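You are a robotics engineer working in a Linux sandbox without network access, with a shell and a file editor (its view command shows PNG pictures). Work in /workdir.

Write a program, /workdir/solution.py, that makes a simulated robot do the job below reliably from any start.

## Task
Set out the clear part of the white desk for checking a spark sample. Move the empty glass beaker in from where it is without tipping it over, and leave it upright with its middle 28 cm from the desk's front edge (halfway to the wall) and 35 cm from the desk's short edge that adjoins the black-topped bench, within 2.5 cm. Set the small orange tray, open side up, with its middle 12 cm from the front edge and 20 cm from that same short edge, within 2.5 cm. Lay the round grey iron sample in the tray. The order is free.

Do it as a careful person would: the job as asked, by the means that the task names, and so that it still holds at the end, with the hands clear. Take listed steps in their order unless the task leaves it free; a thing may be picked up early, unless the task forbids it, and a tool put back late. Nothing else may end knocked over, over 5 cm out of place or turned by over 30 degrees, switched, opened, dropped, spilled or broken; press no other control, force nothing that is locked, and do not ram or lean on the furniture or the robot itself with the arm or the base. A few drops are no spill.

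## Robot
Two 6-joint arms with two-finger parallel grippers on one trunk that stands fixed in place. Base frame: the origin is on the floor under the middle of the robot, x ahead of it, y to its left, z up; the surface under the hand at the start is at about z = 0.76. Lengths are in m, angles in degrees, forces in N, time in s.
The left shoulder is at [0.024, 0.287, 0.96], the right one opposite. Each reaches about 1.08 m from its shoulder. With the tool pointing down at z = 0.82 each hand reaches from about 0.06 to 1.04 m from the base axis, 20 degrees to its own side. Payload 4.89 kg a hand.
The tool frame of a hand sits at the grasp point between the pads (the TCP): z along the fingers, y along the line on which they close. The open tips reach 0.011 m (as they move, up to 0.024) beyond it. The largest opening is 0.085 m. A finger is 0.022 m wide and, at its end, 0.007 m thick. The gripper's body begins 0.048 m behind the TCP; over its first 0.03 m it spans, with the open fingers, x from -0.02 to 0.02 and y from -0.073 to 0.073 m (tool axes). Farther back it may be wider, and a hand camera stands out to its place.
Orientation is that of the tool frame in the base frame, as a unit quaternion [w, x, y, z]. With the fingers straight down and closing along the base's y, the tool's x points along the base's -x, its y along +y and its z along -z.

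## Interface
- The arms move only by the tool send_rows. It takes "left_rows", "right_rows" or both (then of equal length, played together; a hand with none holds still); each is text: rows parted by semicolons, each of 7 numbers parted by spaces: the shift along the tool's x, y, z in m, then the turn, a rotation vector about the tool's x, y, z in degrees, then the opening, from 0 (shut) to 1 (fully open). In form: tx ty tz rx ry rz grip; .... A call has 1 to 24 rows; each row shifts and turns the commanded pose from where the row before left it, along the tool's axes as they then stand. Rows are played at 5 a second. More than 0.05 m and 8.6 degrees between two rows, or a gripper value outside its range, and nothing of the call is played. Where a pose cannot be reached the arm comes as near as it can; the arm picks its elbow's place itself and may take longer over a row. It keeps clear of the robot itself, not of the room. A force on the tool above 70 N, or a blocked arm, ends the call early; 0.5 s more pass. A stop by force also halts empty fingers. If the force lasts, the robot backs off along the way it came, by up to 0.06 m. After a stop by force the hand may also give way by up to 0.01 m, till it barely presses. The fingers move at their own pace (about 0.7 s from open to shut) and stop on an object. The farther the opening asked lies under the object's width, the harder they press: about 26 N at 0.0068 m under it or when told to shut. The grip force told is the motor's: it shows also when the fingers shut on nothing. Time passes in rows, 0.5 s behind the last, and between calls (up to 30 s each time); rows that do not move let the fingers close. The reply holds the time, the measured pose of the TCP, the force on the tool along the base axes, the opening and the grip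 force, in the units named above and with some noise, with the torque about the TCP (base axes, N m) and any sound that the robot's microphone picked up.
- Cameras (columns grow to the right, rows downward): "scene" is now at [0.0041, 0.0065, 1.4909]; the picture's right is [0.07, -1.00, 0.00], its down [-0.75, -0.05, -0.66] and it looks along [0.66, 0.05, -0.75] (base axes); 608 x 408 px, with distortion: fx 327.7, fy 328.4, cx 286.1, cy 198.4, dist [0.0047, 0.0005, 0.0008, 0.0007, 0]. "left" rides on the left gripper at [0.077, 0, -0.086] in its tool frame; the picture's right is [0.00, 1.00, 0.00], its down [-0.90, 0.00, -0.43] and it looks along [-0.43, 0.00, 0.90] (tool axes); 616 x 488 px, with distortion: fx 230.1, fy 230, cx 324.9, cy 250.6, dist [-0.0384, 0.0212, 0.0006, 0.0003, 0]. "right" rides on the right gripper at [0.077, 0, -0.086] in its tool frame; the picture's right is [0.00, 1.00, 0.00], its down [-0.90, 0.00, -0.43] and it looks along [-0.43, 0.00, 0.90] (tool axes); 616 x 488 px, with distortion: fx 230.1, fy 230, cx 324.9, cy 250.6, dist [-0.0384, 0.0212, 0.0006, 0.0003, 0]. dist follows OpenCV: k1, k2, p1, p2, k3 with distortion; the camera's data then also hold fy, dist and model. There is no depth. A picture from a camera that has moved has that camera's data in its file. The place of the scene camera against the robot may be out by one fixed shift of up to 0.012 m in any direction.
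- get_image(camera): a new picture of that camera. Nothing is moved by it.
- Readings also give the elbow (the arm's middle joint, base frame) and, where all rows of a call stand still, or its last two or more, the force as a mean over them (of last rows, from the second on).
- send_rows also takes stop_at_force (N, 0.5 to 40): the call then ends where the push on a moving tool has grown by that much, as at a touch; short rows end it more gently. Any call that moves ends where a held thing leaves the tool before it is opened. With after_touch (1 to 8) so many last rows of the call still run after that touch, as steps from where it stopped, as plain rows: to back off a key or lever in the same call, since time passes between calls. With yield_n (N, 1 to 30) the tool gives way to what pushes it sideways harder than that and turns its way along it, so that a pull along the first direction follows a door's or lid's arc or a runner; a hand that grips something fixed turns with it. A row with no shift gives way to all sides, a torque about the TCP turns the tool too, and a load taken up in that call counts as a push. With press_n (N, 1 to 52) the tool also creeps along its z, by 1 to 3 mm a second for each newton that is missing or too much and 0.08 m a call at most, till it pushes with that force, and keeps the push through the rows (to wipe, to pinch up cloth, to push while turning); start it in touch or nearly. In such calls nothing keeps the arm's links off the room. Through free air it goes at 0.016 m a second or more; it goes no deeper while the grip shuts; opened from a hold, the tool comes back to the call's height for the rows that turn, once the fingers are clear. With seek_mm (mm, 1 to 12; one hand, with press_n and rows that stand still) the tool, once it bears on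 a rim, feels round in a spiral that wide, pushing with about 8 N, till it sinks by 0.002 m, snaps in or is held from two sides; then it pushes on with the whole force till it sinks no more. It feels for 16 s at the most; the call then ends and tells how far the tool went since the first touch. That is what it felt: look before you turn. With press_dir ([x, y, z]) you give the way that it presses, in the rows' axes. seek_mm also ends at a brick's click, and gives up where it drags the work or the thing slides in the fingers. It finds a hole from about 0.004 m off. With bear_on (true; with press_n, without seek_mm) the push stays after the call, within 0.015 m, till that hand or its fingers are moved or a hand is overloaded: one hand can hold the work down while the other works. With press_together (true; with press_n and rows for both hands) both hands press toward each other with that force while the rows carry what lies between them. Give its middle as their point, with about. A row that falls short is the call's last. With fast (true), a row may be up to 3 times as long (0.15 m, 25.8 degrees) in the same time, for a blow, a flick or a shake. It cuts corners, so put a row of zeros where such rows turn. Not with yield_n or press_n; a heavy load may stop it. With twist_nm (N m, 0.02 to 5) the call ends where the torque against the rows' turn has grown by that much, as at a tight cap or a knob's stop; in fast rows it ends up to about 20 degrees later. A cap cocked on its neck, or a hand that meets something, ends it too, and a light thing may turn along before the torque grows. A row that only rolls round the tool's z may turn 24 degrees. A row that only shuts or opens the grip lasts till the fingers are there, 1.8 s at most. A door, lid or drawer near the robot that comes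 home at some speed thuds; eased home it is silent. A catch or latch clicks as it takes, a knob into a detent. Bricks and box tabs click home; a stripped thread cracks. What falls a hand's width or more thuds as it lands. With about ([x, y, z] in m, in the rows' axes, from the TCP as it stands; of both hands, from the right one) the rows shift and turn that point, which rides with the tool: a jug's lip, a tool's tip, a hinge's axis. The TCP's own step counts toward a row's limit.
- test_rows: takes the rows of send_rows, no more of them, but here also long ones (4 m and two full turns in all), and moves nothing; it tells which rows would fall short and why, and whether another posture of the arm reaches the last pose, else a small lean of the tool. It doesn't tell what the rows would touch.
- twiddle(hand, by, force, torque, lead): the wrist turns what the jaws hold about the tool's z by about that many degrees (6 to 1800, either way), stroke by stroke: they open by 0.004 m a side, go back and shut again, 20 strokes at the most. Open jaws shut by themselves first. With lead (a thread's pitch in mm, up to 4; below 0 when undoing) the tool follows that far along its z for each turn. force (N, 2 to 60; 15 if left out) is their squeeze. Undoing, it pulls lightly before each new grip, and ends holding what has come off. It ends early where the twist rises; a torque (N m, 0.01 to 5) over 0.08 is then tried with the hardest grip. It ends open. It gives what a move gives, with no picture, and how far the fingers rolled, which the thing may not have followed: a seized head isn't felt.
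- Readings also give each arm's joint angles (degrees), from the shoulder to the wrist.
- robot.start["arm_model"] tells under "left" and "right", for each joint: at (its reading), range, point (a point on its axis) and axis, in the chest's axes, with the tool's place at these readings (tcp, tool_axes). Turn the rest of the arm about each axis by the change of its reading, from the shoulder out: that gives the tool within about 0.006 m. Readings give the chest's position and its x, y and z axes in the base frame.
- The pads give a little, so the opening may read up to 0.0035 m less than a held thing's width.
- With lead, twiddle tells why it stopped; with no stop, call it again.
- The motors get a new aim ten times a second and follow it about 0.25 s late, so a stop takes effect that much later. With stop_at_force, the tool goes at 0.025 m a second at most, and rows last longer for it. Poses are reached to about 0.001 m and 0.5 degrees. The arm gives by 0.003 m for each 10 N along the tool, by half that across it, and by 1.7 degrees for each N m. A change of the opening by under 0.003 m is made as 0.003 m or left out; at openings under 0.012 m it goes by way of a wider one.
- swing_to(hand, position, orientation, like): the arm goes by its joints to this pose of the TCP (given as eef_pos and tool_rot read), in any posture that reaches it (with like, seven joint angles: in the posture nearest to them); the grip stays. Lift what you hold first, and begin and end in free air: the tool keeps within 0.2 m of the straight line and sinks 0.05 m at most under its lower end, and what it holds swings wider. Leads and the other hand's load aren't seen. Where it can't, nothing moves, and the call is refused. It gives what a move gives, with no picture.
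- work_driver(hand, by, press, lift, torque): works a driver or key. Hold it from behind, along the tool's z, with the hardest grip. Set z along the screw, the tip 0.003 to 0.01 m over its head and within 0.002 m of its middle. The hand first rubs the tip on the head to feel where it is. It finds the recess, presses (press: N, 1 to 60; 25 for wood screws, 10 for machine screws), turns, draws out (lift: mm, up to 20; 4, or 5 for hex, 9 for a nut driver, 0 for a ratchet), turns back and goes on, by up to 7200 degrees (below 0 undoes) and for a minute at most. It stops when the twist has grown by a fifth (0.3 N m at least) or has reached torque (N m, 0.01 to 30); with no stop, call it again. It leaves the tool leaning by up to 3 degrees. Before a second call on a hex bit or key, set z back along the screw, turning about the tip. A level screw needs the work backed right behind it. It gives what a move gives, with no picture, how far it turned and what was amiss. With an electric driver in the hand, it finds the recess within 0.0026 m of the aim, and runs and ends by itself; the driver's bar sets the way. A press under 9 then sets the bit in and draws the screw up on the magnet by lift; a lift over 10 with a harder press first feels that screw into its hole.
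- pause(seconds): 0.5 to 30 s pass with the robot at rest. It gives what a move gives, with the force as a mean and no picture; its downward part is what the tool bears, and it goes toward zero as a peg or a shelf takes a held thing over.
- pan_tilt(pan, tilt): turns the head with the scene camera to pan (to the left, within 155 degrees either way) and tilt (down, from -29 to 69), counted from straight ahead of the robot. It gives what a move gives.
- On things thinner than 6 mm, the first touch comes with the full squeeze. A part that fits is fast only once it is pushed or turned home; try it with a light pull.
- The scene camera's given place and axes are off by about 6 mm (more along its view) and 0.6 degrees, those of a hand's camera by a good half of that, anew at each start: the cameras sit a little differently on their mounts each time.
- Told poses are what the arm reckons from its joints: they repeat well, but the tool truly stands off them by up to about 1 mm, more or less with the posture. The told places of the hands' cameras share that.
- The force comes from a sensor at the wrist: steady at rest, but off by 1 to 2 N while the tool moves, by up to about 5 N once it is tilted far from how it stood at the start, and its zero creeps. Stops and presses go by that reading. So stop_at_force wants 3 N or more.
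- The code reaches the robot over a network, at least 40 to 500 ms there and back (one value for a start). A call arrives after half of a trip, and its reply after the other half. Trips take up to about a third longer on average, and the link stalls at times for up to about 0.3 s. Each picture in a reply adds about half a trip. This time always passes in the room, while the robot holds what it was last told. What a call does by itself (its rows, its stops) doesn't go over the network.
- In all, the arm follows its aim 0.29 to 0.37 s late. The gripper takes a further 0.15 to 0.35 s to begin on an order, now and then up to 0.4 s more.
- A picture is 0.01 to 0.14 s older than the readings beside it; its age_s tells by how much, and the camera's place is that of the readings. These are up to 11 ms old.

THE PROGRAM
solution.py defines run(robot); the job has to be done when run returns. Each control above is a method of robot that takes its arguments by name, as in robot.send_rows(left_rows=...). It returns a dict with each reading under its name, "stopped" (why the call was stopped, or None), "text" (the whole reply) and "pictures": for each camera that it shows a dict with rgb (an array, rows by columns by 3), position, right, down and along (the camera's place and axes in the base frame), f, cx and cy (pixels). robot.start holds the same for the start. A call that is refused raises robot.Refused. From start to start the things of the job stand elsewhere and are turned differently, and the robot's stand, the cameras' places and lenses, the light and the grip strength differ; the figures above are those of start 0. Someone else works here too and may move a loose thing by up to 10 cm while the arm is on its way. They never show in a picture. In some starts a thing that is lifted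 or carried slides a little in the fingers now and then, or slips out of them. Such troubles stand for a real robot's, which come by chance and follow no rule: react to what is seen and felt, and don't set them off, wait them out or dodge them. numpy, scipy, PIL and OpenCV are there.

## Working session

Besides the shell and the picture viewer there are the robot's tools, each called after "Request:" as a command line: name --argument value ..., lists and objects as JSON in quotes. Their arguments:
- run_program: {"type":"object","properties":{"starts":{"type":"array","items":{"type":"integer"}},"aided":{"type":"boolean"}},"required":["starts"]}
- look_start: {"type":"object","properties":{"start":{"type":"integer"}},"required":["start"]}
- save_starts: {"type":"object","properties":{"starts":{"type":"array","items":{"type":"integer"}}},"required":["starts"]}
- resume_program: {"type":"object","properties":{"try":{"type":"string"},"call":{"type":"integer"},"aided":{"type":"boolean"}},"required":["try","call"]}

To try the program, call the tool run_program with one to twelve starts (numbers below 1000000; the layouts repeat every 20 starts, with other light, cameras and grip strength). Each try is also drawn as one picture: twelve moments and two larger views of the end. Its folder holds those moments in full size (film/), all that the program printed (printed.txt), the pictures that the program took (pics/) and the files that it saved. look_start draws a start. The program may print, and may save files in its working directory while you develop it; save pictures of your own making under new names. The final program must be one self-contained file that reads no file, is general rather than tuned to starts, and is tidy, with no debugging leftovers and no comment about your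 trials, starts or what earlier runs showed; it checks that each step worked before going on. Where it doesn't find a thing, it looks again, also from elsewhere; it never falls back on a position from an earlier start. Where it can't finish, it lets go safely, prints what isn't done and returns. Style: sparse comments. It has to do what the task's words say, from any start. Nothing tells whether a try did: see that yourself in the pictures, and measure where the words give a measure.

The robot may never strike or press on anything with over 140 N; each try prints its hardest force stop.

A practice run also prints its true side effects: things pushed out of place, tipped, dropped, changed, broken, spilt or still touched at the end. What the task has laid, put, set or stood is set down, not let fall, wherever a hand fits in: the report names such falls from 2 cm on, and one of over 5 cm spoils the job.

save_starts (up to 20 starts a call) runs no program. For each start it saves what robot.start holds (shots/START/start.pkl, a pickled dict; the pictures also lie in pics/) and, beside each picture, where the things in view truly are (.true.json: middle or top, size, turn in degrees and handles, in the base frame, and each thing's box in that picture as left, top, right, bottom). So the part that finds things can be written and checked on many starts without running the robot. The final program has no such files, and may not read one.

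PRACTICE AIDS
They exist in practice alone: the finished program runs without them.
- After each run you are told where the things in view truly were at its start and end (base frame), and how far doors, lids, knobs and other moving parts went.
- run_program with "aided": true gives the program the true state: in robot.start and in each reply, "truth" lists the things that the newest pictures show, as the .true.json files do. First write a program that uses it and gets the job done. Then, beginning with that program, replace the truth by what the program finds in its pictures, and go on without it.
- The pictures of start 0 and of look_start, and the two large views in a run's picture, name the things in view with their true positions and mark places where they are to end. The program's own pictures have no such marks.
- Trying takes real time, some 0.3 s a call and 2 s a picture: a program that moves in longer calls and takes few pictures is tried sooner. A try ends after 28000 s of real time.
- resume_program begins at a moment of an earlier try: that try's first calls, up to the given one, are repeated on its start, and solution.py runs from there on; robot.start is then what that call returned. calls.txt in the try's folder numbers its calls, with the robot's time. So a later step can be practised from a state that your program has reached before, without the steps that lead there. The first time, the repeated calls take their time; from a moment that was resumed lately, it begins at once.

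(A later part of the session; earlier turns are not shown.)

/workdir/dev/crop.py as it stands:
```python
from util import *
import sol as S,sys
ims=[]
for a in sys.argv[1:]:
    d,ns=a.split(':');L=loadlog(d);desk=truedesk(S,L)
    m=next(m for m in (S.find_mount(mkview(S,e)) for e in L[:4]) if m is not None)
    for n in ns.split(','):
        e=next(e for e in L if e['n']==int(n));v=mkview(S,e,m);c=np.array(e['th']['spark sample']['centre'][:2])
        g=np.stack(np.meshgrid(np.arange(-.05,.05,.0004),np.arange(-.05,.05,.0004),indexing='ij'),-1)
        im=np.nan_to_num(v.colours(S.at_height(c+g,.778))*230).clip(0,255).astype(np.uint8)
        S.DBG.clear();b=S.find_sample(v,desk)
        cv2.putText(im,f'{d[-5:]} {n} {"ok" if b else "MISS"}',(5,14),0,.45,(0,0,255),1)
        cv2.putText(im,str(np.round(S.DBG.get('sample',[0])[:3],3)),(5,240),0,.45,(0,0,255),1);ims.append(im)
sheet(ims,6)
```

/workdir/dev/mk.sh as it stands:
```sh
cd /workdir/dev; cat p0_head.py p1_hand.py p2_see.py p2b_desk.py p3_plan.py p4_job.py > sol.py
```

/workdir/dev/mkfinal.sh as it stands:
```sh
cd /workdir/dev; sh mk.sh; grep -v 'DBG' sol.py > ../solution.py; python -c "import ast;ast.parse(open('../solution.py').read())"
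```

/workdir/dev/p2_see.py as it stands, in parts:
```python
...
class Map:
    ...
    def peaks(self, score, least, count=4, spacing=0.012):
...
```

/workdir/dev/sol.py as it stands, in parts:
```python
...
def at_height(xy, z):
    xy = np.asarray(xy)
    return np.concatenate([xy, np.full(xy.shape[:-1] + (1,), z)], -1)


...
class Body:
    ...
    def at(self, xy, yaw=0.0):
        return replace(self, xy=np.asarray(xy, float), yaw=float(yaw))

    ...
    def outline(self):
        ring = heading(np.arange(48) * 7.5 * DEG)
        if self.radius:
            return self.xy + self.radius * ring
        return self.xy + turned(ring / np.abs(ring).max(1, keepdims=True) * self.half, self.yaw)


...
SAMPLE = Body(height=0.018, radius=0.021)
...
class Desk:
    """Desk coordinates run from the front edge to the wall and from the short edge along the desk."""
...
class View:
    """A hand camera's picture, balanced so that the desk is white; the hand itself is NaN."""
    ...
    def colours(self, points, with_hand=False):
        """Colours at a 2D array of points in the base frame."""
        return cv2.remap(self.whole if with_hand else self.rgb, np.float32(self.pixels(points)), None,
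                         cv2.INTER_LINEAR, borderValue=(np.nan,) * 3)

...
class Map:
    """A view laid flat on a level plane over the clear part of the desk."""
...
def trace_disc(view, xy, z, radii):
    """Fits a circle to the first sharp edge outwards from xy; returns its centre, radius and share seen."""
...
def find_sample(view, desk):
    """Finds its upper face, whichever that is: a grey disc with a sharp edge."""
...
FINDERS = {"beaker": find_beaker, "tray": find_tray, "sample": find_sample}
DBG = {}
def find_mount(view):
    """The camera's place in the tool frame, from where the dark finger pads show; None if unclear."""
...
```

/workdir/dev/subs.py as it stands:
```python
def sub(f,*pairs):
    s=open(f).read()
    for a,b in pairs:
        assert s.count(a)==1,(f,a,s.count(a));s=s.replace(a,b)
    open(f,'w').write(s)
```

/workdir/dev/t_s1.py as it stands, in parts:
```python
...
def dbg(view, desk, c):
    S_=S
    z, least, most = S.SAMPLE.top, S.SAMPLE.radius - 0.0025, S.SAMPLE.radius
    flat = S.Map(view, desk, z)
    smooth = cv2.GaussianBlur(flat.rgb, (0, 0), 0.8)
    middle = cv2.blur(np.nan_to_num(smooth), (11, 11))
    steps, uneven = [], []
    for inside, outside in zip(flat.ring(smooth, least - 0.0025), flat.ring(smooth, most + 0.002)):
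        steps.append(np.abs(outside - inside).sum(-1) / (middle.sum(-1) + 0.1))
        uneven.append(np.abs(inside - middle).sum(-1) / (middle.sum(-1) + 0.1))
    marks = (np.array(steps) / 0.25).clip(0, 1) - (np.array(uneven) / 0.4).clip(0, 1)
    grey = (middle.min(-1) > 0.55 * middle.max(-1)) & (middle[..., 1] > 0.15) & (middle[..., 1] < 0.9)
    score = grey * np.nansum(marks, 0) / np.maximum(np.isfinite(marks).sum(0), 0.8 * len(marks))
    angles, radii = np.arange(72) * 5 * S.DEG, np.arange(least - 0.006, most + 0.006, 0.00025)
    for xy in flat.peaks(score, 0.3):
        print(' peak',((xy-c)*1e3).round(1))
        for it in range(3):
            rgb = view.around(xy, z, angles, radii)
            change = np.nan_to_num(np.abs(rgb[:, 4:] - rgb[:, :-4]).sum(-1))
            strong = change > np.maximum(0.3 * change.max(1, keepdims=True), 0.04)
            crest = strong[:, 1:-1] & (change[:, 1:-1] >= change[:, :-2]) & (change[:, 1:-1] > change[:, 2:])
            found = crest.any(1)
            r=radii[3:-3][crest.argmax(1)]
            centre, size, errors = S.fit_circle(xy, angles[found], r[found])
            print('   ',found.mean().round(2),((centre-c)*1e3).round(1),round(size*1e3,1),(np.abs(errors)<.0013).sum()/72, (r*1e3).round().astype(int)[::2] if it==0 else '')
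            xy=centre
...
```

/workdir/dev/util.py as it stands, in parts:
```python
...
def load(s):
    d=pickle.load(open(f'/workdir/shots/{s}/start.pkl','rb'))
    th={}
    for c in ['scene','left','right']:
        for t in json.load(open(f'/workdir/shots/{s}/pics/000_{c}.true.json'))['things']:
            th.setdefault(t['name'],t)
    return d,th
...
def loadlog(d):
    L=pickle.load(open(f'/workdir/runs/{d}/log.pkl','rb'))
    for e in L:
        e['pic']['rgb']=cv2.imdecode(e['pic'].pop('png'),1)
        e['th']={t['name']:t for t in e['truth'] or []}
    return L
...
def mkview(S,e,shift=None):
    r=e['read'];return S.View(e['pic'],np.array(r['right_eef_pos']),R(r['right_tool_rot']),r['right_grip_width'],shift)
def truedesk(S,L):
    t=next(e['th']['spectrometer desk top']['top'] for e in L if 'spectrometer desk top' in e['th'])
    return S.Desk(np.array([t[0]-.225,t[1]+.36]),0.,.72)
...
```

```bash
cd /workdir/dev; sed -i '/^for d,n,desk/,$d' t_s1.py; sed -i 's/    for xy in flat.peaks(score, 0.3):/    k=np.linalg.norm(flat.xy-c,axis=-1);i,j=np.unravel_index(k.argmin(),k.shape);print((score[i-6:i+7,j-6:j+7]*100).astype(int));print((np.nanmean((np.array(steps) \/ 0.25).clip(0, 1),0)[i-6:i+7,j-6:j+7]*100).astype(int));print(middle[i,j])\n    for xy in flat.peaks(score, 0.3):/' t_s1.py; cat >> t_s1.py <<'E'
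for d,n,desk in (('025_start129',50,S.Desk(np.array([.4419,.349]),-.55*S.DEG,.706)),('015_start9',126,None)):
    L=loadlog(d);m=next(m for m in (S.find_mount(mkview(S,e)) for e in L[:4]) if m is not None);desk=desk or truedesk(S,L)
    e=next(e for e in L if e['n']==n);v=mkview(S,e,m);c=np.array(e['th']['spark sample']['centre'][:2])
    print(d,n,S.find_sample(v,desk));dbg(v,desk,c)
E
python t_s1.py 2>&1 | grep -v -i warn; python crop.py 025_start129:48,50 015_start9:126
```

```text
  k=np.linalg.norm(flat.xy-c,axis=-1);i,j=np.unravel_index(k.argmin(),k.shape);print((score[i-6:i+7,j-6:j+7]*100).astype(int));print((np.nanmean((np.array(steps) / 0.25).clip(0, 1),0)[i-6:i+7,j-6:j+7]*100).astype(int));print(middle[i,j])
025_start129 50 None
[[ 1 10 14 24 31 38 39 39 36 30 19 12  5]
 [11 13 19 25 32 35 37 38 36 31 21 15 11]
 [10 16 22 22 31 38 42 41 38 29 22 21 14]
 [17 21 24 25 22 35 44 45 33 27 28 23 19]
 [18 21 23 24 24 22 24 24 27 30 28 23 20]
 [19 15 18 23 23 28 32 33 30 27 27 19 15]
 [13 13 11 17 24 31 37 38 30 24 14 14 15]
 [13  6  5 16 20 33 37 40 31 20 13  5  8]
 [ 8  4  7 13 20 26 31 35 33 22 12  7  1]
 [ 7  6  7 13 27 33 33 37 35 26 16  9  1]
 [ 6  6  7 16 33 45 47 43 37 28 19 12  5]
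 [11  9 13 23 38 49 53 51 42 32 21 15  9]
 [18 16 20 28 39 48 54 54 46 35 24 16 10]]
[[52 59 61 65 66 66 68 68 67 66 60 56 53]
 [58 59 61 63 65 66 68 68 67 64 58 57 56]
 [56 60 63 58 62 66 69 68 66 60 57 59 56]
 [62 65 65 62 54 64 71 70 59 56 61 60 59]
 [63 66 66 63 60 58 60 58 58 59 60 59 59]
 [64 61 64 66 63 68 72 70 64 61 61 55 54]
 [62 63 62 63 66 73 77 76 66 60 52 53 53]
 [65 59 59 62 62 75 78 78 68 58 55 46 49]
 [63 60 62 60 60 67 71 73 70 62 57 51 44]
 [62 63 63 62 66 70 70 74 73 69 61 54 46]
 [61 64 65 68 74 79 80 79 76 72 64 57 50]
 [65 67 72 78 82 83 83 82 79 75 67 59 52]
 [70 73 79 83 86 85 85 83 81 77 69 60 52]]
[0.45438284 0.48735198 0.540913  ]
 peak [8.6 0.2]
    1.0 [ 7.7 -1.2] 15.6 0.4166666666666667 [14 14 14 14 14 14 15 16 18 19 21 22 24 26 20 15 16 15 17 17 15 14 17 26 24 23 21 20 18 17 16 14 17 18 15 16]
    0.97 [ 6.3 -1. ] 16.7 0.3888888888888889 
    0.96 [-0.1  0. ] 21.0 0.7361111111111112 
 peak [-10.9   0.4]
    0.86 [-9.3 -0.2] 17.4 0.4166666666666667 [13 23 13 13 18 26 24 22 20 18 16 15 13 16 16 16 16 16 16 16 16 16 16 17 14 15 16 19 21 23 25 13 26 25 13 13]
    0.83 [-5.1 -0. ] 21.3 0.4305555555555556 
    1.0 [-0.1 -0. ] 21.0 0.8888888888888888 
015_start9 126 None
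[[ 3  6 11 17 27 36 45 43 35 25 16  9  8]
 [ 8  7 14 18 32 38 38 37 35 27 16 10  8]
 [11 16 19 17 31 40 41 41 38 28 15 13 10]
 [14 18 20 23 24 41 43 43 41 24 20 17 13]
 [13 16 17 21 23 22 27 27 21 22 23 17 10]
 [17 16 13 17 23 26 30 31 26 21 18 10  8]
 [12 12 12 13 23 31 36 35 32 22 10  6  2]
 [14 12  5 12 21 34 39 40 36 22 11  0  1]
 [13  7  8 11 19 30 33 36 35 23 14  3 -1]
 [16  9 10 13 23 34 34 36 35 27 16  7  0]
 [14 13 16 18 29 42 47 46 40 31 21 12  4]
 [21 20 22 27 34 45 52 53 45 37 26 15  7]
 [31 31 31 30 35 44 52 53 47 41 27 17  9]]
[[57 59 62 65 68 68 69 68 68 66 63 60 61]
 [59 57 60 62 67 68 69 69 68 65 60 60 57]
 [60 63 64 59 65 69 70 70 69 64 57 61 59]
 [63 64 64 62 58 70 71 71 70 57 59 61 58]
 [62 63 63 63 62 60 65 65 57 57 62 60 55]
 [66 64 61 64 66 69 72 72 66 61 62 56 55]
 [65 63 64 63 69 76 80 78 74 64 56 55 52]
 [70 67 61 65 67 79 84 83 78 65 60 51 51]
 [70 64 65 66 66 73 76 78 77 68 65 55 48]
 [71 64 67 69 71 75 74 77 77 73 67 59 50]
 [68 67 72 74 78 81 82 84 81 77 71 62 53]
 [73 73 78 83 84 86 86 86 84 82 75 65 55]
 [81 83 86 87 89 88 88 88 86 84 75 66 57]]
[0.37314767 0.39780962 0.4470013 ]
 peak [ 8.5 -1. ]
    0.99 [ 7.4 -1.5] 15.6 0.4444444444444444 [16 14 17 14 14 15 16 18 19 20 21 23 25 13 18 14 15 17 14 17 15 14 14 25 23 22 20 19 17 16 15 16 15 15 14 13]
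    0.99 [ 7.3 -1.7] 15.4 0.4166666666666667 
    0.99 [ 7.  -1.4] 15.8 0.4305555555555556 
 peak [-9.5  0.5]
    0.9 [-8.7 -0.8] 17.7 0.3611111111111111 [16 13 18 14 13 25 23 21 20 19 16 15 14 14 16 17 17 17 17 17 17 17 13 15 15 16 17 20 22 23 25 13 26 16 18 25]
    0.86 [-8.6 -1.2] 17.6 0.3055555555555556 
    0.89 [-8.5 -1.2] 17.7 0.2916666666666667 
 peak [10. 11.]
    0.97 [ 9.8 11.2] 14.7 0.4861111111111111 [15 14 14 16 15 15 15 17 19 13 13 14 14 20 15 18 22 25 15 17 17 14 18 20 15 13 16 14 20 17 23 18 16 22 14 14]
    1.0 [ 9.6 12.5] 14.8 0.5416666666666666 
    0.99 [ 9.1 12.7] 14.8 0.5972222222222222 
```

View /tmp/z.png

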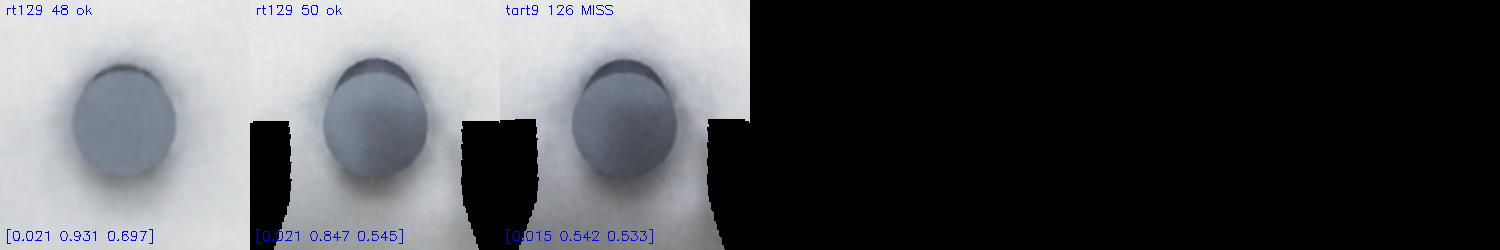

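```bash
cd /workdir/dev; cat > t_s4.py <<'E'
from util import *
import sol as S,sys,time,collections
from multiprocessing import Pool
import t_s2
orig=S.Map.peaks
def localmax(self,score,least,count,spacing,k):
    score=np.where(self.on_desk,np.nan_to_num(score),0).astype(np.float32)
    return orig(self,score*(score==cv2.dilate(score,np.ones((k,k),np.uint8))),least,count,spacing)
def allv(self,score,least,count=4,spacing=.012):
    self_lists.clear()
    self_lists['old']=list(orig(self,score,least))
    self_lists['12x5']=list(orig(self,score,least,12,.005))
    self_lists['lm8']=list(localmax(self,score,least,8,.003,3))
    self_lists['lm5_6']=list(localmax(self,score,least,6,.003,5))
    return []
self_lists={}
S.Map.peaks=allv
radii=np.arange(.0185-.006,.021+.006,.00025)
def one(d):
    out=[];rng=np.random.default_rng(0)
    try: L=loadlog(d);desk=truedesk(S,L)
    except Exception: return out
    m=next((m for m in (S.find_mount(mkview(S,e)) for e in L[:4]) if m is not None),None)
    for e in L:
        if e.get('holding')=='sample' or 'holding' not in e: continue
        t=e['th'].get('spark sample');b=e['th'].get('lab beaker');v=mkview(S,e,m);vis=0
        if t:
            ring=S.at_height(S.SAMPLE.at(t['centre'][:2]).outline(),t['foot_top_z'][1]);vis=np.isfinite(v.colours(ring[None])[0,:,0]).mean()
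        close=vis>.95 and .81<v.tcp[2]<.83
        for rep in range(4 if close else 1):
            S.find_sample(v,S.Desk(desk.corner+rng.uniform(-.002,.002,2),rng.uniform(-.01,.01),.71));cache={};res={}
            for k,ps in self_lists.items():
                res[k]=None
                for p in ps:
                    key=tuple(p)
                    if key not in cache:
                        xy=p
                        for _ in range(2): xy,size,share=S.trace_disc(v,xy,S.SAMPLE.top,radii)
                        cache[key]=(xy,size,share)
                    xy,size,share=cache[key]
                    if .0175<size<.023 and share>.65: res[k]=cache[key];break
            out.append(dict(d=d,n=e['n'],t=t and (t['centre'],t['tilt']),b=b and b['centre'],vis=vis,z=v.tcp[2],res=res,close=close,np={k:len(p) for k,p in self_lists.items()}))
    return out
if __name__=='__main__':
    cv2.setNumThreads(1)
    ds=sorted(os.path.basename(os.path.dirname(x)) for x in glob.glob('../runs/*/log.pkl'))
    r=sum(Pool(2).map(one,ds,1),[]);pickle.dump(r,open('/tmp/s4.pkl','wb'))
    for k in r[0]['res']:
        C=collections.Counter();notes=[]
        for e in r:
            hit=e['res'][k];t=e['t'];flat=t and (t[1]<15 or t[1]>165);kind=None
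            if hit is not None:
                err=np.linalg.norm(hit[0]-t[0][:2]) if t else 1
                if flat and err<.009: C['ok close' if e['close'] else 'ok']+=1
                elif e['b'] and np.linalg.norm(hit[0]-e['b'][:2])<.0355+.013: C['ghost']+=1
                else: kind='edge' if t and not flat and err<.03 else 'false'
            elif flat and e['vis']>.95 and e['z']>.81: kind='miss close' if e['close'] else 'miss'
            if kind: C[kind]+=1;notes.append(f"{kind} {e['d']}:{e['n']}")
        print(k,dict(C),'peaks',np.mean([e['np'][k] for e in r]).round(1),sorted(set(notes)))
E
time python t_s4.py
```

```text
Still running in the background as job /tmp/bash_jobs.1000/142f9f213d5d (pid 6743).
```

```bash
cat /tmp/bash_jobs.1000/142f9f213d5d/stdout; tail -3 /tmp/bash_jobs.1000/142f9f213d5d/stderr
```

```text
old {'ok': 1116, 'ok close': 616, 'miss close': 8, 'miss': 1, 'edge': 5} peaks 3.1 ['edge 021_start9:120', 'edge 021_start9:196', 'edge 021_start9:240', 'edge 023_start1:142', 'edge 023_start1:148', 'miss 013_start4:32', 'miss close 007_start3:54', 'miss close 009_start29:52', 'miss close 015_start9:108', 'miss close 015_start9:126', 'miss close 022_start7:187', 'miss close 025_start129:50']
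12x5 {'ok': 1127, 'ok close': 624, 'ghost': 2, 'edge': 16} peaks 8.7 ['edge 020_start11:126', 'edge 021_start14:112', 'edge 021_start14:120', 'edge 021_start9:116', 'edge 021_start9:118', 'edge 021_start9:120', 'edge 021_start9:196', 'edge 021_start9:240', 'edge 022_start12:107', 'edge 022_start12:85', 'edge 022_start17:141', 'edge 022_start18:131', 'edge 023_start13:189', 'edge 023_start13:191', 'edge 023_start1:142', 'edge 023_start1:148']
lm8 {'ok': 1119, 'ok close': 624, 'miss': 1, 'edge': 9} peaks 5.7 ['edge 021_start9:116', 'edge 021_start9:120', 'edge 021_start9:196', 'edge 021_start9:240', 'edge 022_start12:107', 'edge 022_start12:85', 'edge 023_start13:189', 'edge 023_start1:142', 'edge 023_start1:148', 'miss 013_start4:32']
lm5_6 {'ok': 1118, 'ok close': 623, 'miss': 1, 'edge': 9, 'miss close': 1} peaks 4.3 ['edge 021_start9:116', 'edge 021_start9:120', 'edge 021_start9:196', 'edge 021_start9:240', 'edge 022_start12:107', 'edge 022_start12:85', 'edge 023_start13:189', 'edge 023_start1:142', 'edge 023_start1:148', 'miss 013_start4:32', 'miss close 022_start7:187']
real	16m20.902s
user	30m49.744s
sys	1m18.512s
```

```bash
cd /workdir/dev; python - <<'E'
from subs import sub
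sub('p2_see.py',("""    for xy in flat.peaks(score, 0.3):
        for _ in range(2):""","""    summits = score * (score == cv2.dilate(score, None))
    for xy in flat.peaks(summits, 0.3, count=8, spacing=0.003):
        for _ in range(2):"""))
E
sh mk.sh; python t_s1.py 2>&1 | grep '_start'; sh mkfinal.sh; cd ..; grep -c DBG solution.py; awk 'length>120' solution.py; sed -n '/^def trace_disc/,/^def is_orange/p' solution.py; md5sum solution.py
```

```text
025_start129 50 Body(height=0.018, half=(0.0, 0.0), radius=0.021, wall=0.0, on_edge=False, xy=array([ 0.51085155, -0.10301505]), yaw=0.0)
015_start9 126 Body(height=0.018, half=(0.0, 0.0), radius=0.021, wall=0.0, on_edge=False, xy=array([ 0.51093912, -0.1033291 ]), yaw=0.0)
0
def trace_disc(view, xy, z, radii):
    """Fits a circle to the first sharp edge outwards from xy; returns its centre, radius and share seen."""
    angles = np.arange(72) * 5 * DEG
    rgb = view.around(xy, z, angles, radii)
    change = np.nan_to_num(np.abs(rgb[:, 4:] - rgb[:, :-4]).sum(-1))
    strong = change > np.maximum(0.3 * change.max(1, keepdims=True), 0.04)
    crest = strong[:, 1:-1] & (change[:, 1:-1] >= change[:, :-2]) & (change[:, 1:-1] > change[:, 2:])
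    found = crest.any(1)
    if found.mean() < 0.6:
        return xy, 0.0, 0.0
    centre, size, errors = fit_circle(xy, angles[found], radii[3:-3][crest.argmax(1)][found])
    return centre, size, (np.abs(errors) < 0.0013).sum() / len(angles)


def find_sample(view, desk):
    """Finds its upper face, whichever that is: a grey disc with a sharp edge."""
    z, least, most = SAMPLE.top, SAMPLE.radius - 0.0025, SAMPLE.radius
    flat = Map(view, desk, z)
    smooth = cv2.GaussianBlur(flat.rgb, (0, 0), 0.8)
    middle = cv2.blur(np.nan_to_num(smooth), (11, 11))
    steps, uneven = [], []
    for inside, outside in zip(flat.ring(smooth, least - 0.0025), flat.ring(smooth, most + 0.002)):
        steps.append(np.abs(outside - inside).sum(-1) / (middle.sum(-1) + 0.1))
        uneven.append(np.abs(inside - middle).sum(-1) / (middle.sum(-1) + 0.1))
    marks = (np.array(steps) / 0.25).clip(0, 1) - (np.array(uneven) / 0.4).clip(0, 1)
    grey = (middle.min(-1) > 0.55 * middle.max(-1)) & (middle[..., 1] > 0.15) & (middle[..., 1] < 0.9)
    score = grey * np.nansum(marks, 0) / np.maximum(np.isfinite(marks).sum(0), 0.8 * len(marks))
    radii = np.arange(least - 0.006, most + 0.006, 0.00025)
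    summits = score * (score == cv2.dilate(score, None))
    for xy in flat.peaks(summits, 0.3, count=8, spacing=0.003):
        for _ in range(2):
            xy, size, share = trace_disc(view, xy, z, radii)
        if least - 0.001 < size < most + 0.002 and share > 0.65:
            return SAMPLE.at(xy)
    return None


def is_orange(rgb):
eb761bf192ff7682a357c2417af969bd  solution.py
```

Request:
run_program --starts '[130,131,132,133,134,135,136,137,138,139]'

```text
start 130: the program ran to its end; ended at 282 s after 127 calls; force stops 0; side effects: none; picture: runs/026_start130/film.png
truly, at the start (base frame, m): lab beaker middle [0.663, -0.233, 0.807], turned -59.0 degrees; spectrometer desk top top [0.72, -0.01, 0.76], turned -90.0 degrees; small sample tray middle [0.848, -0.188, 0.772], turned -90.0 degrees; spark sample middle [0.548, 0.018, 0.769], turned -15.0 degrees; keyboard middle [0.66, -0.59, 0.773], turned -87.0 degrees; flat monitor middle [0.91, -0.65, 0.92], turned -93.0 degrees; bench cloth middle [0.513, 0.568, 0.901], its own corners [[0.4, 0.657, 0.901], [0.422, 0.461, 0.901], [0.619, 0.482, 0.901], [0.597, 0.678, 0.901]], 100% lying open
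truly, at the end (base frame, m): lab beaker middle [0.767, 0.0, 0.807], turned -59.0 degrees; spectrometer desk top top [0.72, -0.01, 0.76], turned -90.0 degrees; small sample tray middle [0.608, 0.15, 0.772], turned -90.0 degrees; spark sample middle [0.609, 0.151, 0.773], turned -27.0 degrees; bench cloth middle [0.513, 0.568, 0.901], its own corners [[0.4, 0.657, 0.901], [0.422, 0.461, 0.901], [0.619, 0.482, 0.901], [0.597, 0.678, 0.901]], 100% lying open; metallurgical microscope power switch middle [0.485, 0.75, 0.941], turned to -0.0 degrees (shut 0.0, open 24.0); metallurgical microscope photo button middle [0.485, 0.798, 0.946], slid to -0.0 (shut 0.0, open 0.004)
truly, parts that move: focus knob turns from 0 (shut) to 270 (open) degrees: 0 at the start, 0 to 0 on the way, 0 at the end; metallurgical microscope power switch turns from 0 (shut) to 24 (open) degrees: -0 at the start, -0 to -0 on the way, -0 at the end; metallurgical microscope photo button slides from 0 (shut) to 4 (open) mm: -0 at the start, -0 to -0 on the way, -0 at the end
Trying again: stopped in row 8 (right hand): the held thing left the tool; the commanded pose is now the measured one.
Trying again: the sample is not seen under the hand.
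Trying again: stopped in row 4 (right hand): the held thing left the tool; the commanded pose is now the measured one.
Trying again: stopped in row 8 (right hand): the held thing left the tool; the commanded pose is now the measured one.
Done: beaker and tray stand at their places and the sample lies in the tray.

start 131: the program ran to its end; ended at 130 s after 67 calls; force stops 0; side effects: none; picture: runs/026_start131/film.png
truly, at the start (base frame, m): lab beaker middle [0.673, -0.073, 0.807], turned -11.0 degrees; spectrometer desk top top [0.72, -0.01, 0.76], turned -90.0 degrees; small sample tray middle [0.539, -0.2, 0.772], turned -90.0 degrees; spark sample middle [0.709, -0.174, 0.769], turned 57.0 degrees; keyboard middle [0.66, -0.59, 0.773], turned -87.0 degrees; bench cloth middle [0.513, 0.568, 0.901], its own corners [[0.4, 0.657, 0.901], [0.422, 0.461, 0.901], [0.619, 0.482, 0.901], [0.597, 0.678, 0.901]], 100% lying open; flat monitor middle [0.91, -0.65, 0.92], turned -93.0 degrees
truly, at the end (base frame, m): lab beaker middle [0.771, 0.001, 0.807], turned -12.0 degrees; spectrometer desk top top [0.72, -0.01, 0.76], turned -90.0 degrees; small sample tray middle [0.613, 0.149, 0.772], turned -90.0 degrees; spark sample middle [0.614, 0.149, 0.773], turned 57.0 degrees; bench cloth middle [0.513, 0.568, 0.901], its own corners [[0.4, 0.657, 0.901], [0.422, 0.461, 0.901], [0.619, 0.482, 0.901], [0.597, 0.678, 0.901]], 100% lying open; metallurgical microscope power switch middle [0.485, 0.75, 0.941], turned to -0.0 degrees (shut 0.0, open 24.0); metallurgical microscope photo button middle [0.485, 0.798, 0.946], slid to -0.0 (shut 0.0, open 0.004)
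truly, parts that move: focus knob turns from 0 (shut) to 270 (open) degrees: 0 at the start, 0 to 0 on the way, 0 at the end; metallurgical microscope power switch turns from 0 (shut) to 24 (open) degrees: -0 at the start, -0 to -0 on the way, -0 at the end; metallurgical microscope photo button slides from 0 (shut) to 4 (open) mm: -0 at the start, -0 to -0 on the way, -0 at the end; microscope lamp knob turns from 0 (shut) to 120 (open) degrees: 0 at the start, 0 to 0 on the way, 0 at the end
Done: beaker and tray stand at their places and the sample lies in the tray.

start 132: the program ran to its end; ended at 193 s after 95 calls; force stops 0; side effects: none; picture: runs/026_start132/film.png
truly, at the start (base frame, m): lab beaker middle [0.606, -0.275, 0.807], turned -76.0 degrees; spectrometer desk top top [0.67, -0.01, 0.76], turned -90.0 degrees; small sample tray middle [0.8, -0.259, 0.772], turned -90.0 degrees; spark sample middle [0.602, -0.101, 0.769], turned 121.0 degrees; keyboard middle [0.61, -0.59, 0.773], turned -87.0 degrees; flat monitor middle [0.86, -0.65, 0.92], turned -93.0 degrees
truly, at the end (base frame, m): lab beaker middle [0.72, -0.003, 0.807], turned -76.0 degrees; spectrometer desk top top [0.67, -0.01, 0.76], turned -90.0 degrees; small sample tray middle [0.56, 0.147, 0.772], turned -89.0 degrees; spark sample middle [0.562, 0.148, 0.773], turned 128.0 degrees; bench cloth middle [0.463, 0.568, 0.901], its own corners [[0.35, 0.657, 0.901], [0.371, 0.461, 0.901], [0.569, 0.482, 0.901], [0.547, 0.678, 0.901]], 100% lying open; focus knob middle [0.51, 0.71, 0.948], turned to 0.0 degrees (shut 0.0, open 270.0)
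truly, parts that move: dishes drawer slides from 0 (shut) to 440 (open) mm: 0 at the start, 0 to 0 on the way, 0 at the end; focus knob turns from 0 (shut) to 270 (open) degrees: 0 at the start, 0 to 0 on the way, 0 at the end
Trying again: stopped in row 8 (right hand): the held thing left the tool; the commanded pose is now the measured one.
Trying again: stopped in row 4 (right hand): the held thing left the tool; the commanded pose is now the measured one.
Done: beaker and tray stand at their places and the sample lies in the tray.

start 133: the program ran to its end; ended at 152 s after 78 calls; force stops 0; side effects: none; picture: runs/026_start133/film.png
truly, at the start (base frame, m): lab beaker middle [0.501, -0.233, 0.807], turned -135.0 degrees; spectrometer desk top top [0.67, -0.06, 0.76], turned -90.0 degrees; small sample tray middle [0.755, -0.189, 0.772], turned -90.0 degrees; spark sample middle [0.659, -0.256, 0.769], turned 28.0 degrees; keyboard middle [0.61, -0.64, 0.773], turned -87.0 degrees; bench cloth middle [0.463, 0.518, 0.901], its own corners [[0.35, 0.607, 0.901], [0.371, 0.411, 0.901], [0.569, 0.432, 0.901], [0.547, 0.628, 0.901]], 100% lying open
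truly, at the end (base frame, m): lab beaker middle [0.722, -0.048, 0.807], turned -135.0 degrees; spectrometer desk top top [0.67, -0.06, 0.76], turned -90.0 degrees; small sample tray middle [0.561, 0.1, 0.772], turned -90.0 degrees; spark sample middle [0.565, 0.099, 0.773], turned 28.0 degrees; bench cloth middle [0.463, 0.518, 0.901], its own corners [[0.35, 0.607, 0.901], [0.371, 0.411, 0.901], [0.569, 0.432, 0.901], [0.547, 0.628, 0.901]], 100% lying open
truly, parts that move: dishes drawer slides from 0 (shut) to 440 (open) mm: 0 at the start, 0 to 0 on the way, 0 at the end
Trying again: the tray is not properly in the fingers.
Done: beaker and tray stand at their places and the sample lies in the tray.

start 134: the program ran to its end; ended at 135 s after 63 calls; force stops 0; side effects: none; picture: runs/026_start134/film.png
truly, at the start (base frame, m): lab beaker middle [0.595, -0.151, 0.807], turned -171.0 degrees; spectrometer desk top top [0.72, -0.01, 0.76], turned -90.0 degrees; small sample tray middle [0.789, -0.212, 0.772], turned -90.0 degrees; spark sample middle [0.743, 0.085, 0.769], turned 23.0 degrees; keyboard middle [0.66, -0.59, 0.773], turned -87.0 degrees; bench cloth middle [0.513, 0.568, 0.901], its own corners [[0.4, 0.657, 0.901], [0.422, 0.461, 0.901], [0.619, 0.482, 0.901], [0.597, 0.678, 0.901]], 100% lying open; flat monitor middle [0.91, -0.65, 0.92], turned -93.0 degrees
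truly, at the end (base frame, m): lab beaker middle [0.772, -0.004, 0.807], turned -171.0 degrees; spectrometer desk top top [0.72, -0.01, 0.76], turned -90.0 degrees; small sample tray middle [0.611, 0.147, 0.772], turned -90.0 degrees; spark sample middle [0.613, 0.147, 0.773], turned 23.0 degrees; bench cloth middle [0.513, 0.568, 0.901], its own corners [[0.4, 0.657, 0.901], [0.422, 0.461, 0.901], [0.619, 0.482, 0.901], [0.597, 0.678, 0.901]], 100% lying open
Done: beaker and tray stand at their places and the sample lies in the tray.

start 135: the program ran to its end; ended at 130 s after 65 calls; force stops 0; side effects: none; picture: runs/026_start135/film.png
truly, at the start (base frame, m): lab beaker middle [0.525, -0.228, 0.807], turned -95.0 degrees; spectrometer desk top top [0.67, -0.01, 0.76], turned -90.0 degrees; small sample tray middle [0.63, -0.219, 0.772], turned -90.0 degrees; spark sample middle [0.598, -0.038, 0.769], turned 72.0 degrees; bench cloth middle [0.463, 0.568, 0.901], its own corners [[0.35, 0.657, 0.901], [0.372, 0.461, 0.901], [0.569, 0.482, 0.901], [0.547, 0.678, 0.901]], 100% lying open
truly, at the end (base frame, m): lab beaker middle [0.723, -0.002, 0.807], turned -95.0 degrees; spectrometer desk top top [0.67, -0.01, 0.76], turned -90.0 degrees; small sample tray middle [0.562, 0.146, 0.772], turned -89.0 degrees; spark sample middle [0.563, 0.146, 0.773], turned 72.0 degrees; bench cloth middle [0.463, 0.568, 0.901], its own corners [[0.35, 0.657, 0.901], [0.372, 0.461, 0.901], [0.569, 0.482, 0.901], [0.547, 0.678, 0.901]], 100% lying open; focus knob middle [0.51, 0.71, 0.948], turned to 0.0 degrees (shut 0.0, open 270.0); metallurgical microscope power switch middle [0.435, 0.75, 0.941], turned to -0.0 degrees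 (shut 0.0, open 24.0); metallurgical microscope photo button middle [0.435, 0.798, 0.946], slid to -0.0 (shut 0.0, open 0.004); microscope lamp knob middle [0.429, 0.86, 0.94], turned to 0.0 degrees (shut 0.0, open 120.0)
truly, parts that move: dishes drawer slides from 0 (shut) to 440 (open) mm: 0 at the start, 0 to 0 on the way, 0 at the end; focus knob turns from 0 (shut) to 270 (open) degrees: 0 at the start, 0 to 0 on the way, 0 at the end; metallurgical microscope power switch turns from 0 (shut) to 24 (open) degrees: -0 at the start, -0 to -0 on the way, -0 at the end; metallurgical microscope photo button slides from 0 (shut) to 4 (open) mm: -0 at the start, -0 to -0 on the way, -0 at the end; microscope lamp knob turns from 0 (shut) to 120 (open) degrees: 0 at the start, 0 to 0 on the way, 0 at the end
Done: beaker and tray stand at their places and the sample lies in the tray.

start 136: the program ran to its end; ended at 168 s after 77 calls; force stops 0; side effects: none; picture: runs/026_start136/film.png
truly, at the start (base frame, m): lab beaker middle [0.543, -0.273, 0.807], turned 55.0 degrees; spectrometer desk top top [0.72, -0.01, 0.76], turned -90.0 degrees; small sample tray middle [0.684, -0.203, 0.772], turned -90.0 degrees; spark sample middle [0.6, 0.018, 0.769], turned -141.0 degrees; keyboard middle [0.66, -0.59, 0.773], turned -87.0 degrees; flat monitor middle [0.91, -0.65, 0.92], turned -93.0 degrees
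truly, at the end (base frame, m): lab beaker middle [0.769, -0.006, 0.807], turned 54.0 degrees; spectrometer desk top top [0.72, -0.01, 0.76], turned -90.0 degrees; small sample tray middle [0.609, 0.146, 0.772], turned -90.0 degrees; spark sample middle [0.611, 0.145, 0.773], turned -142.0 degrees; bench cloth middle [0.513, 0.568, 0.901], its own corners [[0.4, 0.657, 0.901], [0.421, 0.461, 0.901], [0.619, 0.482, 0.901], [0.597, 0.678, 0.901]], 100% lying open
truly, parts that move: focus knob turns from 0 (shut) to 270 (open) degrees: 0 at the start, 0 to 0 on the way, 0 at the end
Trying again: the tray is not where it was.
Trying again: the tray is not where it was.
Done: beaker and tray stand at their places and the sample lies in the tray.

start 137: the program ran to its end; ended at 158 s after 87 calls; force stops 0; side effects: none; picture: runs/026_start137/film.png
truly, at the start (base frame, m): lab beaker middle [0.834, -0.309, 0.807], turned 74.0 degrees; spectrometer desk top top [0.77, -0.06, 0.76], turned -90.0 degrees; small sample tray middle [0.798, -0.174, 0.772], turned -90.0 degrees; spark sample middle [0.7, -0.075, 0.769], turned -163.0 degrees; bench cloth middle [0.563, 0.518, 0.901], its own corners [[0.45, 0.607, 0.901], [0.472, 0.411, 0.901], [0.669, 0.432, 0.901], [0.647, 0.628, 0.901]], 100% lying open; keyboard middle [0.71, -0.64, 0.773], turned -87.0 degrees; flat monitor middle [0.96, -0.7, 0.92], turned -93.0 degrees
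truly, at the end (base frame, m): lab beaker middle [0.82, -0.053, 0.807], turned 75.0 degrees; spectrometer desk top top [0.77, -0.06, 0.76], turned -90.0 degrees; small sample tray middle [0.661, 0.099, 0.772], turned -90.0 degrees; spark sample middle [0.662, 0.099, 0.773], turned 179.0 degrees; bench cloth middle [0.563, 0.518, 0.901], its own corners [[0.45, 0.607, 0.901], [0.472, 0.411, 0.901], [0.669, 0.432, 0.901], [0.647, 0.628, 0.901]], 100% lying open; focus knob middle [0.61, 0.66, 0.948], turned to 0.0 degrees (shut 0.0, open 270.0)
truly, parts that move: focus knob turns from 0 (shut) to 270 (open) degrees: 0 at the start, 0 to 0 on the way, 0 at the end
Trying again: the sample is not seen under the hand.
Done: beaker and tray stand at their places and the sample lies in the tray.

start 138: the program ran to its end; ended at 264 s after 125 calls; force stops 0; side effects: none; picture: runs/026_start138/film.png
truly, at the start (base frame, m): lab beaker middle [0.649, -0.241, 0.807], turned 38.0 degrees; spectrometer desk top top [0.72, -0.01, 0.76], turned -90.0 degrees; small sample tray middle [0.542, -0.265, 0.772], turned -90.0 degrees; spark sample middle [0.627, -0.092, 0.769], turned 71.0 degrees; keyboard middle [0.66, -0.59, 0.773], turned -87.0 degrees; bench cloth middle [0.513, 0.568, 0.901], its own corners [[0.4, 0.657, 0.901], [0.422, 0.461, 0.901], [0.619, 0.482, 0.901], [0.597, 0.678, 0.901]], 100% lying open; flat monitor middle [0.91, -0.65, 0.92], turned -93.0 degrees
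truly, at the end (base frame, m): lab beaker middle [0.771, -0.003, 0.807], turned 37.0 degrees; spectrometer desk top top [0.72, -0.01, 0.76], turned -90.0 degrees; small sample tray middle [0.612, 0.149, 0.772], turned -90.0 degrees; spark sample middle [0.612, 0.149, 0.773], turned 104.0 degrees; bench cloth middle [0.513, 0.568, 0.901], its own corners [[0.4, 0.657, 0.901], [0.422, 0.461, 0.901], [0.619, 0.482, 0.901], [0.597, 0.678, 0.901]], 100% lying open
Trying again: the sample is not seen under the hand.
Trying again: the sample is not seen under the hand.
Trying again: the sample is not seen under the hand.
Trying again: stopped in row 4 (right hand): the held thing left the tool; the commanded pose is now the measured one.
Done: beaker and tray stand at their places and the sample lies in the tray.

start 139: the program ran to its end; ended at 273 s after 144 calls; force stops 0; side effects: none; picture: runs/026_start139/film.png
truly, at the start (base frame, m): lab beaker middle [0.624, -0.219, 0.807], turned 33.0 degrees; spectrometer desk top top [0.72, -0.01, 0.76], turned -90.0 degrees; small sample tray middle [0.787, -0.213, 0.772], turned -90.0 degrees; spark sample middle [0.6, -0.108, 0.769], turned -24.0 degrees; keyboard middle [0.66, -0.59, 0.773], turned -87.0 degrees; flat monitor middle [0.91, -0.65, 0.92], turned -93.0 degrees; bench cloth middle [0.513, 0.568, 0.901], its own corners [[0.4, 0.657, 0.901], [0.422, 0.461, 0.901], [0.619, 0.482, 0.901], [0.597, 0.678, 0.901]], 100% lying open
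truly, at the end (base frame, m): lab beaker middle [0.768, -0.003, 0.807], turned 40.0 degrees; spectrometer desk top top [0.72, -0.01, 0.76], turned -90.0 degrees; small sample tray middle [0.609, 0.15, 0.772], turned -90.0 degrees; spark sample middle [0.61, 0.151, 0.773], turned -30.0 degrees; bench cloth middle [0.513, 0.568, 0.901], its own corners [[0.4, 0.657, 0.901], [0.422, 0.461, 0.901], [0.619, 0.482, 0.901], [0.597, 0.678, 0.901]], 100% lying open; metallurgical microscope photo button middle [0.485, 0.798, 0.946], slid to -0.0 (shut 0.0, open 0.004)
truly, parts that move: focus knob turns from 0 (shut) to 270 (open) degrees: 0 at the start, 0 to 0 on the way, 0 at the end; metallurgical microscope power switch turns from 0 (shut) to 24 (open) degrees: -0 at the start, -0 to -0 on the way, -0 at the end; metallurgical microscope photo button slides from 0 (shut) to 4 (open) mm: -0 at the start, -0 to -0 on the way, -0 at the end
Trying again: stopped in row 23 (right hand): the held thing left the tool; the commanded pose is now the measured one.
Trying again: stopped in row 6 (right hand): the held thing left the tool; the commanded pose is now the measured one.
Trying again: the tray is not where it was.
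Trying again: stopped in row 12 (right hand): the held thing left the tool; the commanded pose is now the measured one.
Trying again: the sample is not properly in the fingers.
Done: beaker and tray stand at their places and the sample lies in the tray.
```

```bash
cd /workdir/dev; cat > t_un.py <<'E'
# replays the finders on an unaided run's pictures
from util import *
import sol as S,sys,re
def views(d):
    fs=sorted(glob.glob(f'../runs/{d}/pics/*_right.png'))[1:]
    loc=np.array([[0,1,0],[-.9037,0,-.4282],[-.4282,0,.9037]])
    m=None
    for f in fs:
        j=json.load(open(f[:-3]+'json'));p={k:np.array(v) if isinstance(v,list) else v for k,v in j.items()};p['rgb']=cv2.imread(f)[...,::-1].copy()
        ax=np.array([p['right'],p['down'],p['along']]);tool=ax.T@loc;tcp=p['position']-tool@np.array([.077,0,-.086])
        w=.085 if tcp[2]>.86 else .062
        if m is None: m=S.find_mount(S.View(p,tcp,tool,w))
        yield os.path.basename(f)[:3],p,S.View(p,tcp,tool,w,m)
if __name__=='__main__':
    d=sys.argv[1];desk=S.Desk(np.array([float(sys.argv[2])-.225,float(sys.argv[3])+.36]),0.,.71)
    for n,p,v in views(d):
        S.DBG.clear();f={k:F(v,desk) for k,F in S.FINDERS.items()}
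        print(n,v.tcp.round(3),*[f'{k} {b.xy.round(3)}' for k,b in f.items() if b],np.round(S.DBG['sample'],3) if f['sample'] else '')
E
python t_un.py 026_start138 .72 -.01; echo; python t_un.py 026_start137 .77 -.06
```

```text
006 [0.571 0.021 0.965] beaker [ 0.652 -0.241] tray [ 0.544 -0.266] sample [ 0.628 -0.092] [0.021 0.889 0.861]
009 [0.632 0.07  0.965] sample [ 0.628 -0.092] [0.021 0.903 0.865]
011 [ 0.644 -0.079  0.966] beaker [ 0.65  -0.242] tray [ 0.544 -0.265] sample [ 0.629 -0.092] [0.021 0.847 0.714]
013 [ 0.643 -0.081  0.966] beaker [ 0.65  -0.242] tray [ 0.544 -0.265] sample [ 0.629 -0.092] [0.021 0.806 0.705]
017 [ 0.65  -0.241  0.904] beaker [ 0.652 -0.24 ] tray [ 0.544 -0.264] sample [ 0.628 -0.092] [0.021 0.972 0.903]
019 [ 0.651 -0.24   0.896] beaker [ 0.652 -0.24 ] tray [ 0.544 -0.265] sample [ 0.629 -0.092] [0.021 0.917 0.893]
023 [ 0.652 -0.24   0.824] tray [ 0.544 -0.264] sample [ 0.628 -0.091] [0.021 0.986 0.918]
030 [ 0.774 -0.001  0.849] 
037 [ 0.644 -0.08   0.965] tray [ 0.544 -0.265] sample [ 0.628 -0.092] [0.021 0.806 0.711]
039 [ 0.625 -0.251  0.967] tray [ 0.544 -0.265] sample [ 0.629 -0.092] [0.021 0.958 0.764]
042 [ 0.804 -0.1    0.965] beaker [ 0.774 -0.001] 
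045 [ 0.544 -0.267  0.906] tray [ 0.544 -0.264] 
047 [ 0.544 -0.264  0.824] tray [ 0.544 -0.265] 
051 [ 0.543 -0.266  0.779] 
058 [0.613 0.148 0.819] tray [0.607 0.162] 
065 [ 0.643 -0.081  0.965] tray [0.614 0.151] sample [ 0.628 -0.092] [0.021 0.778 0.673]
067 [ 0.624 -0.251  0.966] sample [ 0.628 -0.092] [0.021 0.931 0.765]
070 [ 0.804 -0.102  0.966] beaker [ 0.774 -0.001] 
072 [ 0.629 -0.091  0.905] tray [0.614 0.152] 
075 [ 0.644 -0.081  0.966] tray [0.615 0.151] sample [ 0.628 -0.092] [0.021 0.833 0.668]
077 [ 0.624 -0.252  0.966] sample [ 0.629 -0.092] [0.021 0.944 0.76 ]
080 [ 0.803 -0.099  0.965] beaker [ 0.774 -0.001] 
082 [ 0.628 -0.094  0.906] tray [0.614 0.151] sample [ 0.629 -0.092] [0.021 0.708 0.664]
085 [ 0.629 -0.091  0.818] 
089 [ 0.643 -0.081  0.966] tray [0.615 0.152] sample [ 0.628 -0.092] [0.021 0.903 0.678]
092 [ 0.624 -0.25   0.966] sample [ 0.629 -0.092] [0.021 0.917 0.763]
094 [ 0.804 -0.099  0.964] beaker [ 0.774 -0.001] 
097 [ 0.628 -0.093  0.907] sample [ 0.629 -0.092] [0.021 0.792 0.701]
099 [ 0.629 -0.091  0.818] 
104 [ 0.625 -0.251  0.965] sample [ 0.628 -0.092] [0.021 0.931 0.776]
106 [ 0.803 -0.1    0.965] beaker [ 0.774 -0.001] 
109 [0.632 0.109 0.965] tray [0.615 0.149] sample [ 0.628 -0.092] [0.021 0.944 0.905]
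111 [ 0.627 -0.091  0.906] sample [ 0.629 -0.092] [0.021 0.722 0.689]
113 [ 0.628 -0.093  0.819] sample [ 0.629 -0.092] [0.021 0.764 0.765]
117 [ 0.628 -0.092  0.786] 
125 [ 0.625 -0.251  0.966] sample [ 0.629 -0.092] [0.021 0.958 0.787]
127 [ 0.804 -0.101  0.964] beaker [ 0.774 -0.001] 
130 [0.633 0.11  0.965] tray [0.614 0.149] sample [ 0.628 -0.092] [0.021 0.931 0.886]
132 [ 0.628 -0.092  0.905] sample [ 0.629 -0.092] [0.021 0.889 0.77 ]
134 [ 0.629 -0.091  0.819] sample [ 0.628 -0.092] [0.021 0.722 0.737]
138 [ 0.628 -0.093  0.786] 
142 [0.613 0.149 0.829] tray [0.614 0.149] 
151 [ 0.626 -0.25   0.966] 
153 [ 0.804 -0.1    0.967] beaker [ 0.774 -0.001] 
155 [0.632 0.109 0.965] tray [0.614 0.149] sample [0.615 0.15 ] [0.021 0.958 0.943]

006 [0.569 0.02  0.965] sample [ 0.698 -0.076] [0.02  0.667 0.739]
008 [0.675 0.07  0.966] tray [ 0.798 -0.174] sample [ 0.699 -0.076] [0.021 0.944 0.898]
010 [ 0.69  -0.132  0.965] tray [ 0.799 -0.175] sample [ 0.7   -0.076] [0.021 0.833 0.789]
012 [ 0.69  -0.131  0.965] tray [ 0.799 -0.174] sample [ 0.7   -0.076] [0.021 0.792 0.796]
015 [ 0.67  -0.302  0.965] beaker [ 0.835 -0.308] tray [ 0.799 -0.174] sample [ 0.699 -0.076] [0.021 0.833 0.92 ]
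018 [ 0.798 -0.174  0.905] tray [ 0.798 -0.175] sample [ 0.699 -0.076] [0.021 0.986 0.929]
020 [ 0.798 -0.175  0.825] tray [ 0.797 -0.176] sample [ 0.699 -0.076] [0.021 1.    0.942]
024 [ 0.796 -0.175  0.777] 
030 [0.66  0.099 0.803] tray [0.652 0.112] 
037 [ 0.692 -0.132  0.966] tray [0.662 0.1  ] sample [ 0.7   -0.076] [0.021 0.875 0.737]
039 [ 0.669 -0.302  0.965] beaker [ 0.835 -0.309] sample [ 0.699 -0.076] [0.021 0.819 0.919]
042 [ 0.835 -0.308  0.905] beaker [ 0.835 -0.308] 
044 [ 0.834 -0.307  0.895] beaker [ 0.835 -0.308] 
048 [ 0.835 -0.308  0.823] 
054 [ 0.82  -0.052  0.849] sample [ 0.699 -0.075] [0.021 0.833 0.754]
061 [ 0.689 -0.132  0.965] tray [0.662 0.1  ] sample [ 0.7   -0.076] [0.021 0.75  0.794]
063 [ 0.67  -0.302  0.966] sample [ 0.7   -0.076] [0.021 0.875 0.911]
066 [ 0.85  -0.151  0.964] beaker [ 0.82  -0.051] 
068 [ 0.699 -0.076  0.906] tray [0.661 0.1  ] sample [ 0.699 -0.076] [0.021 0.903 0.629]
071 [ 0.699 -0.077  0.819] 
076 [ 0.69  -0.132  0.966] tray [0.662 0.1  ] sample [ 0.75  -0.133] [0.021 0.778 0.705]
078 [ 0.67  -0.302  0.965] sample [ 0.749 -0.134] [0.02  0.889 0.903]
081 [ 0.851 -0.153  0.965] beaker [ 0.82  -0.051] sample [ 0.75  -0.133] [0.021 0.722 0.613]
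083 [ 0.75  -0.133  0.906] tray [0.661 0.101] sample [ 0.75  -0.134] [0.021 0.819 0.615]
086 [ 0.75  -0.133  0.818] sample [ 0.75  -0.133] [0.021 0.889 0.694]
089 [ 0.749 -0.133  0.787] sample [ 0.75  -0.133] [0.021 0.778 0.641]
094 [0.662 0.1   0.827] tray [0.661 0.099] 
103 [ 0.689 -0.132  0.965] tray [0.662 0.1  ] sample [0.663 0.102] [0.021 0.958 0.948]
105 [ 0.67  -0.302  0.966] 
108 [ 0.85  -0.151  0.965] beaker [ 0.82  -0.051] 
```

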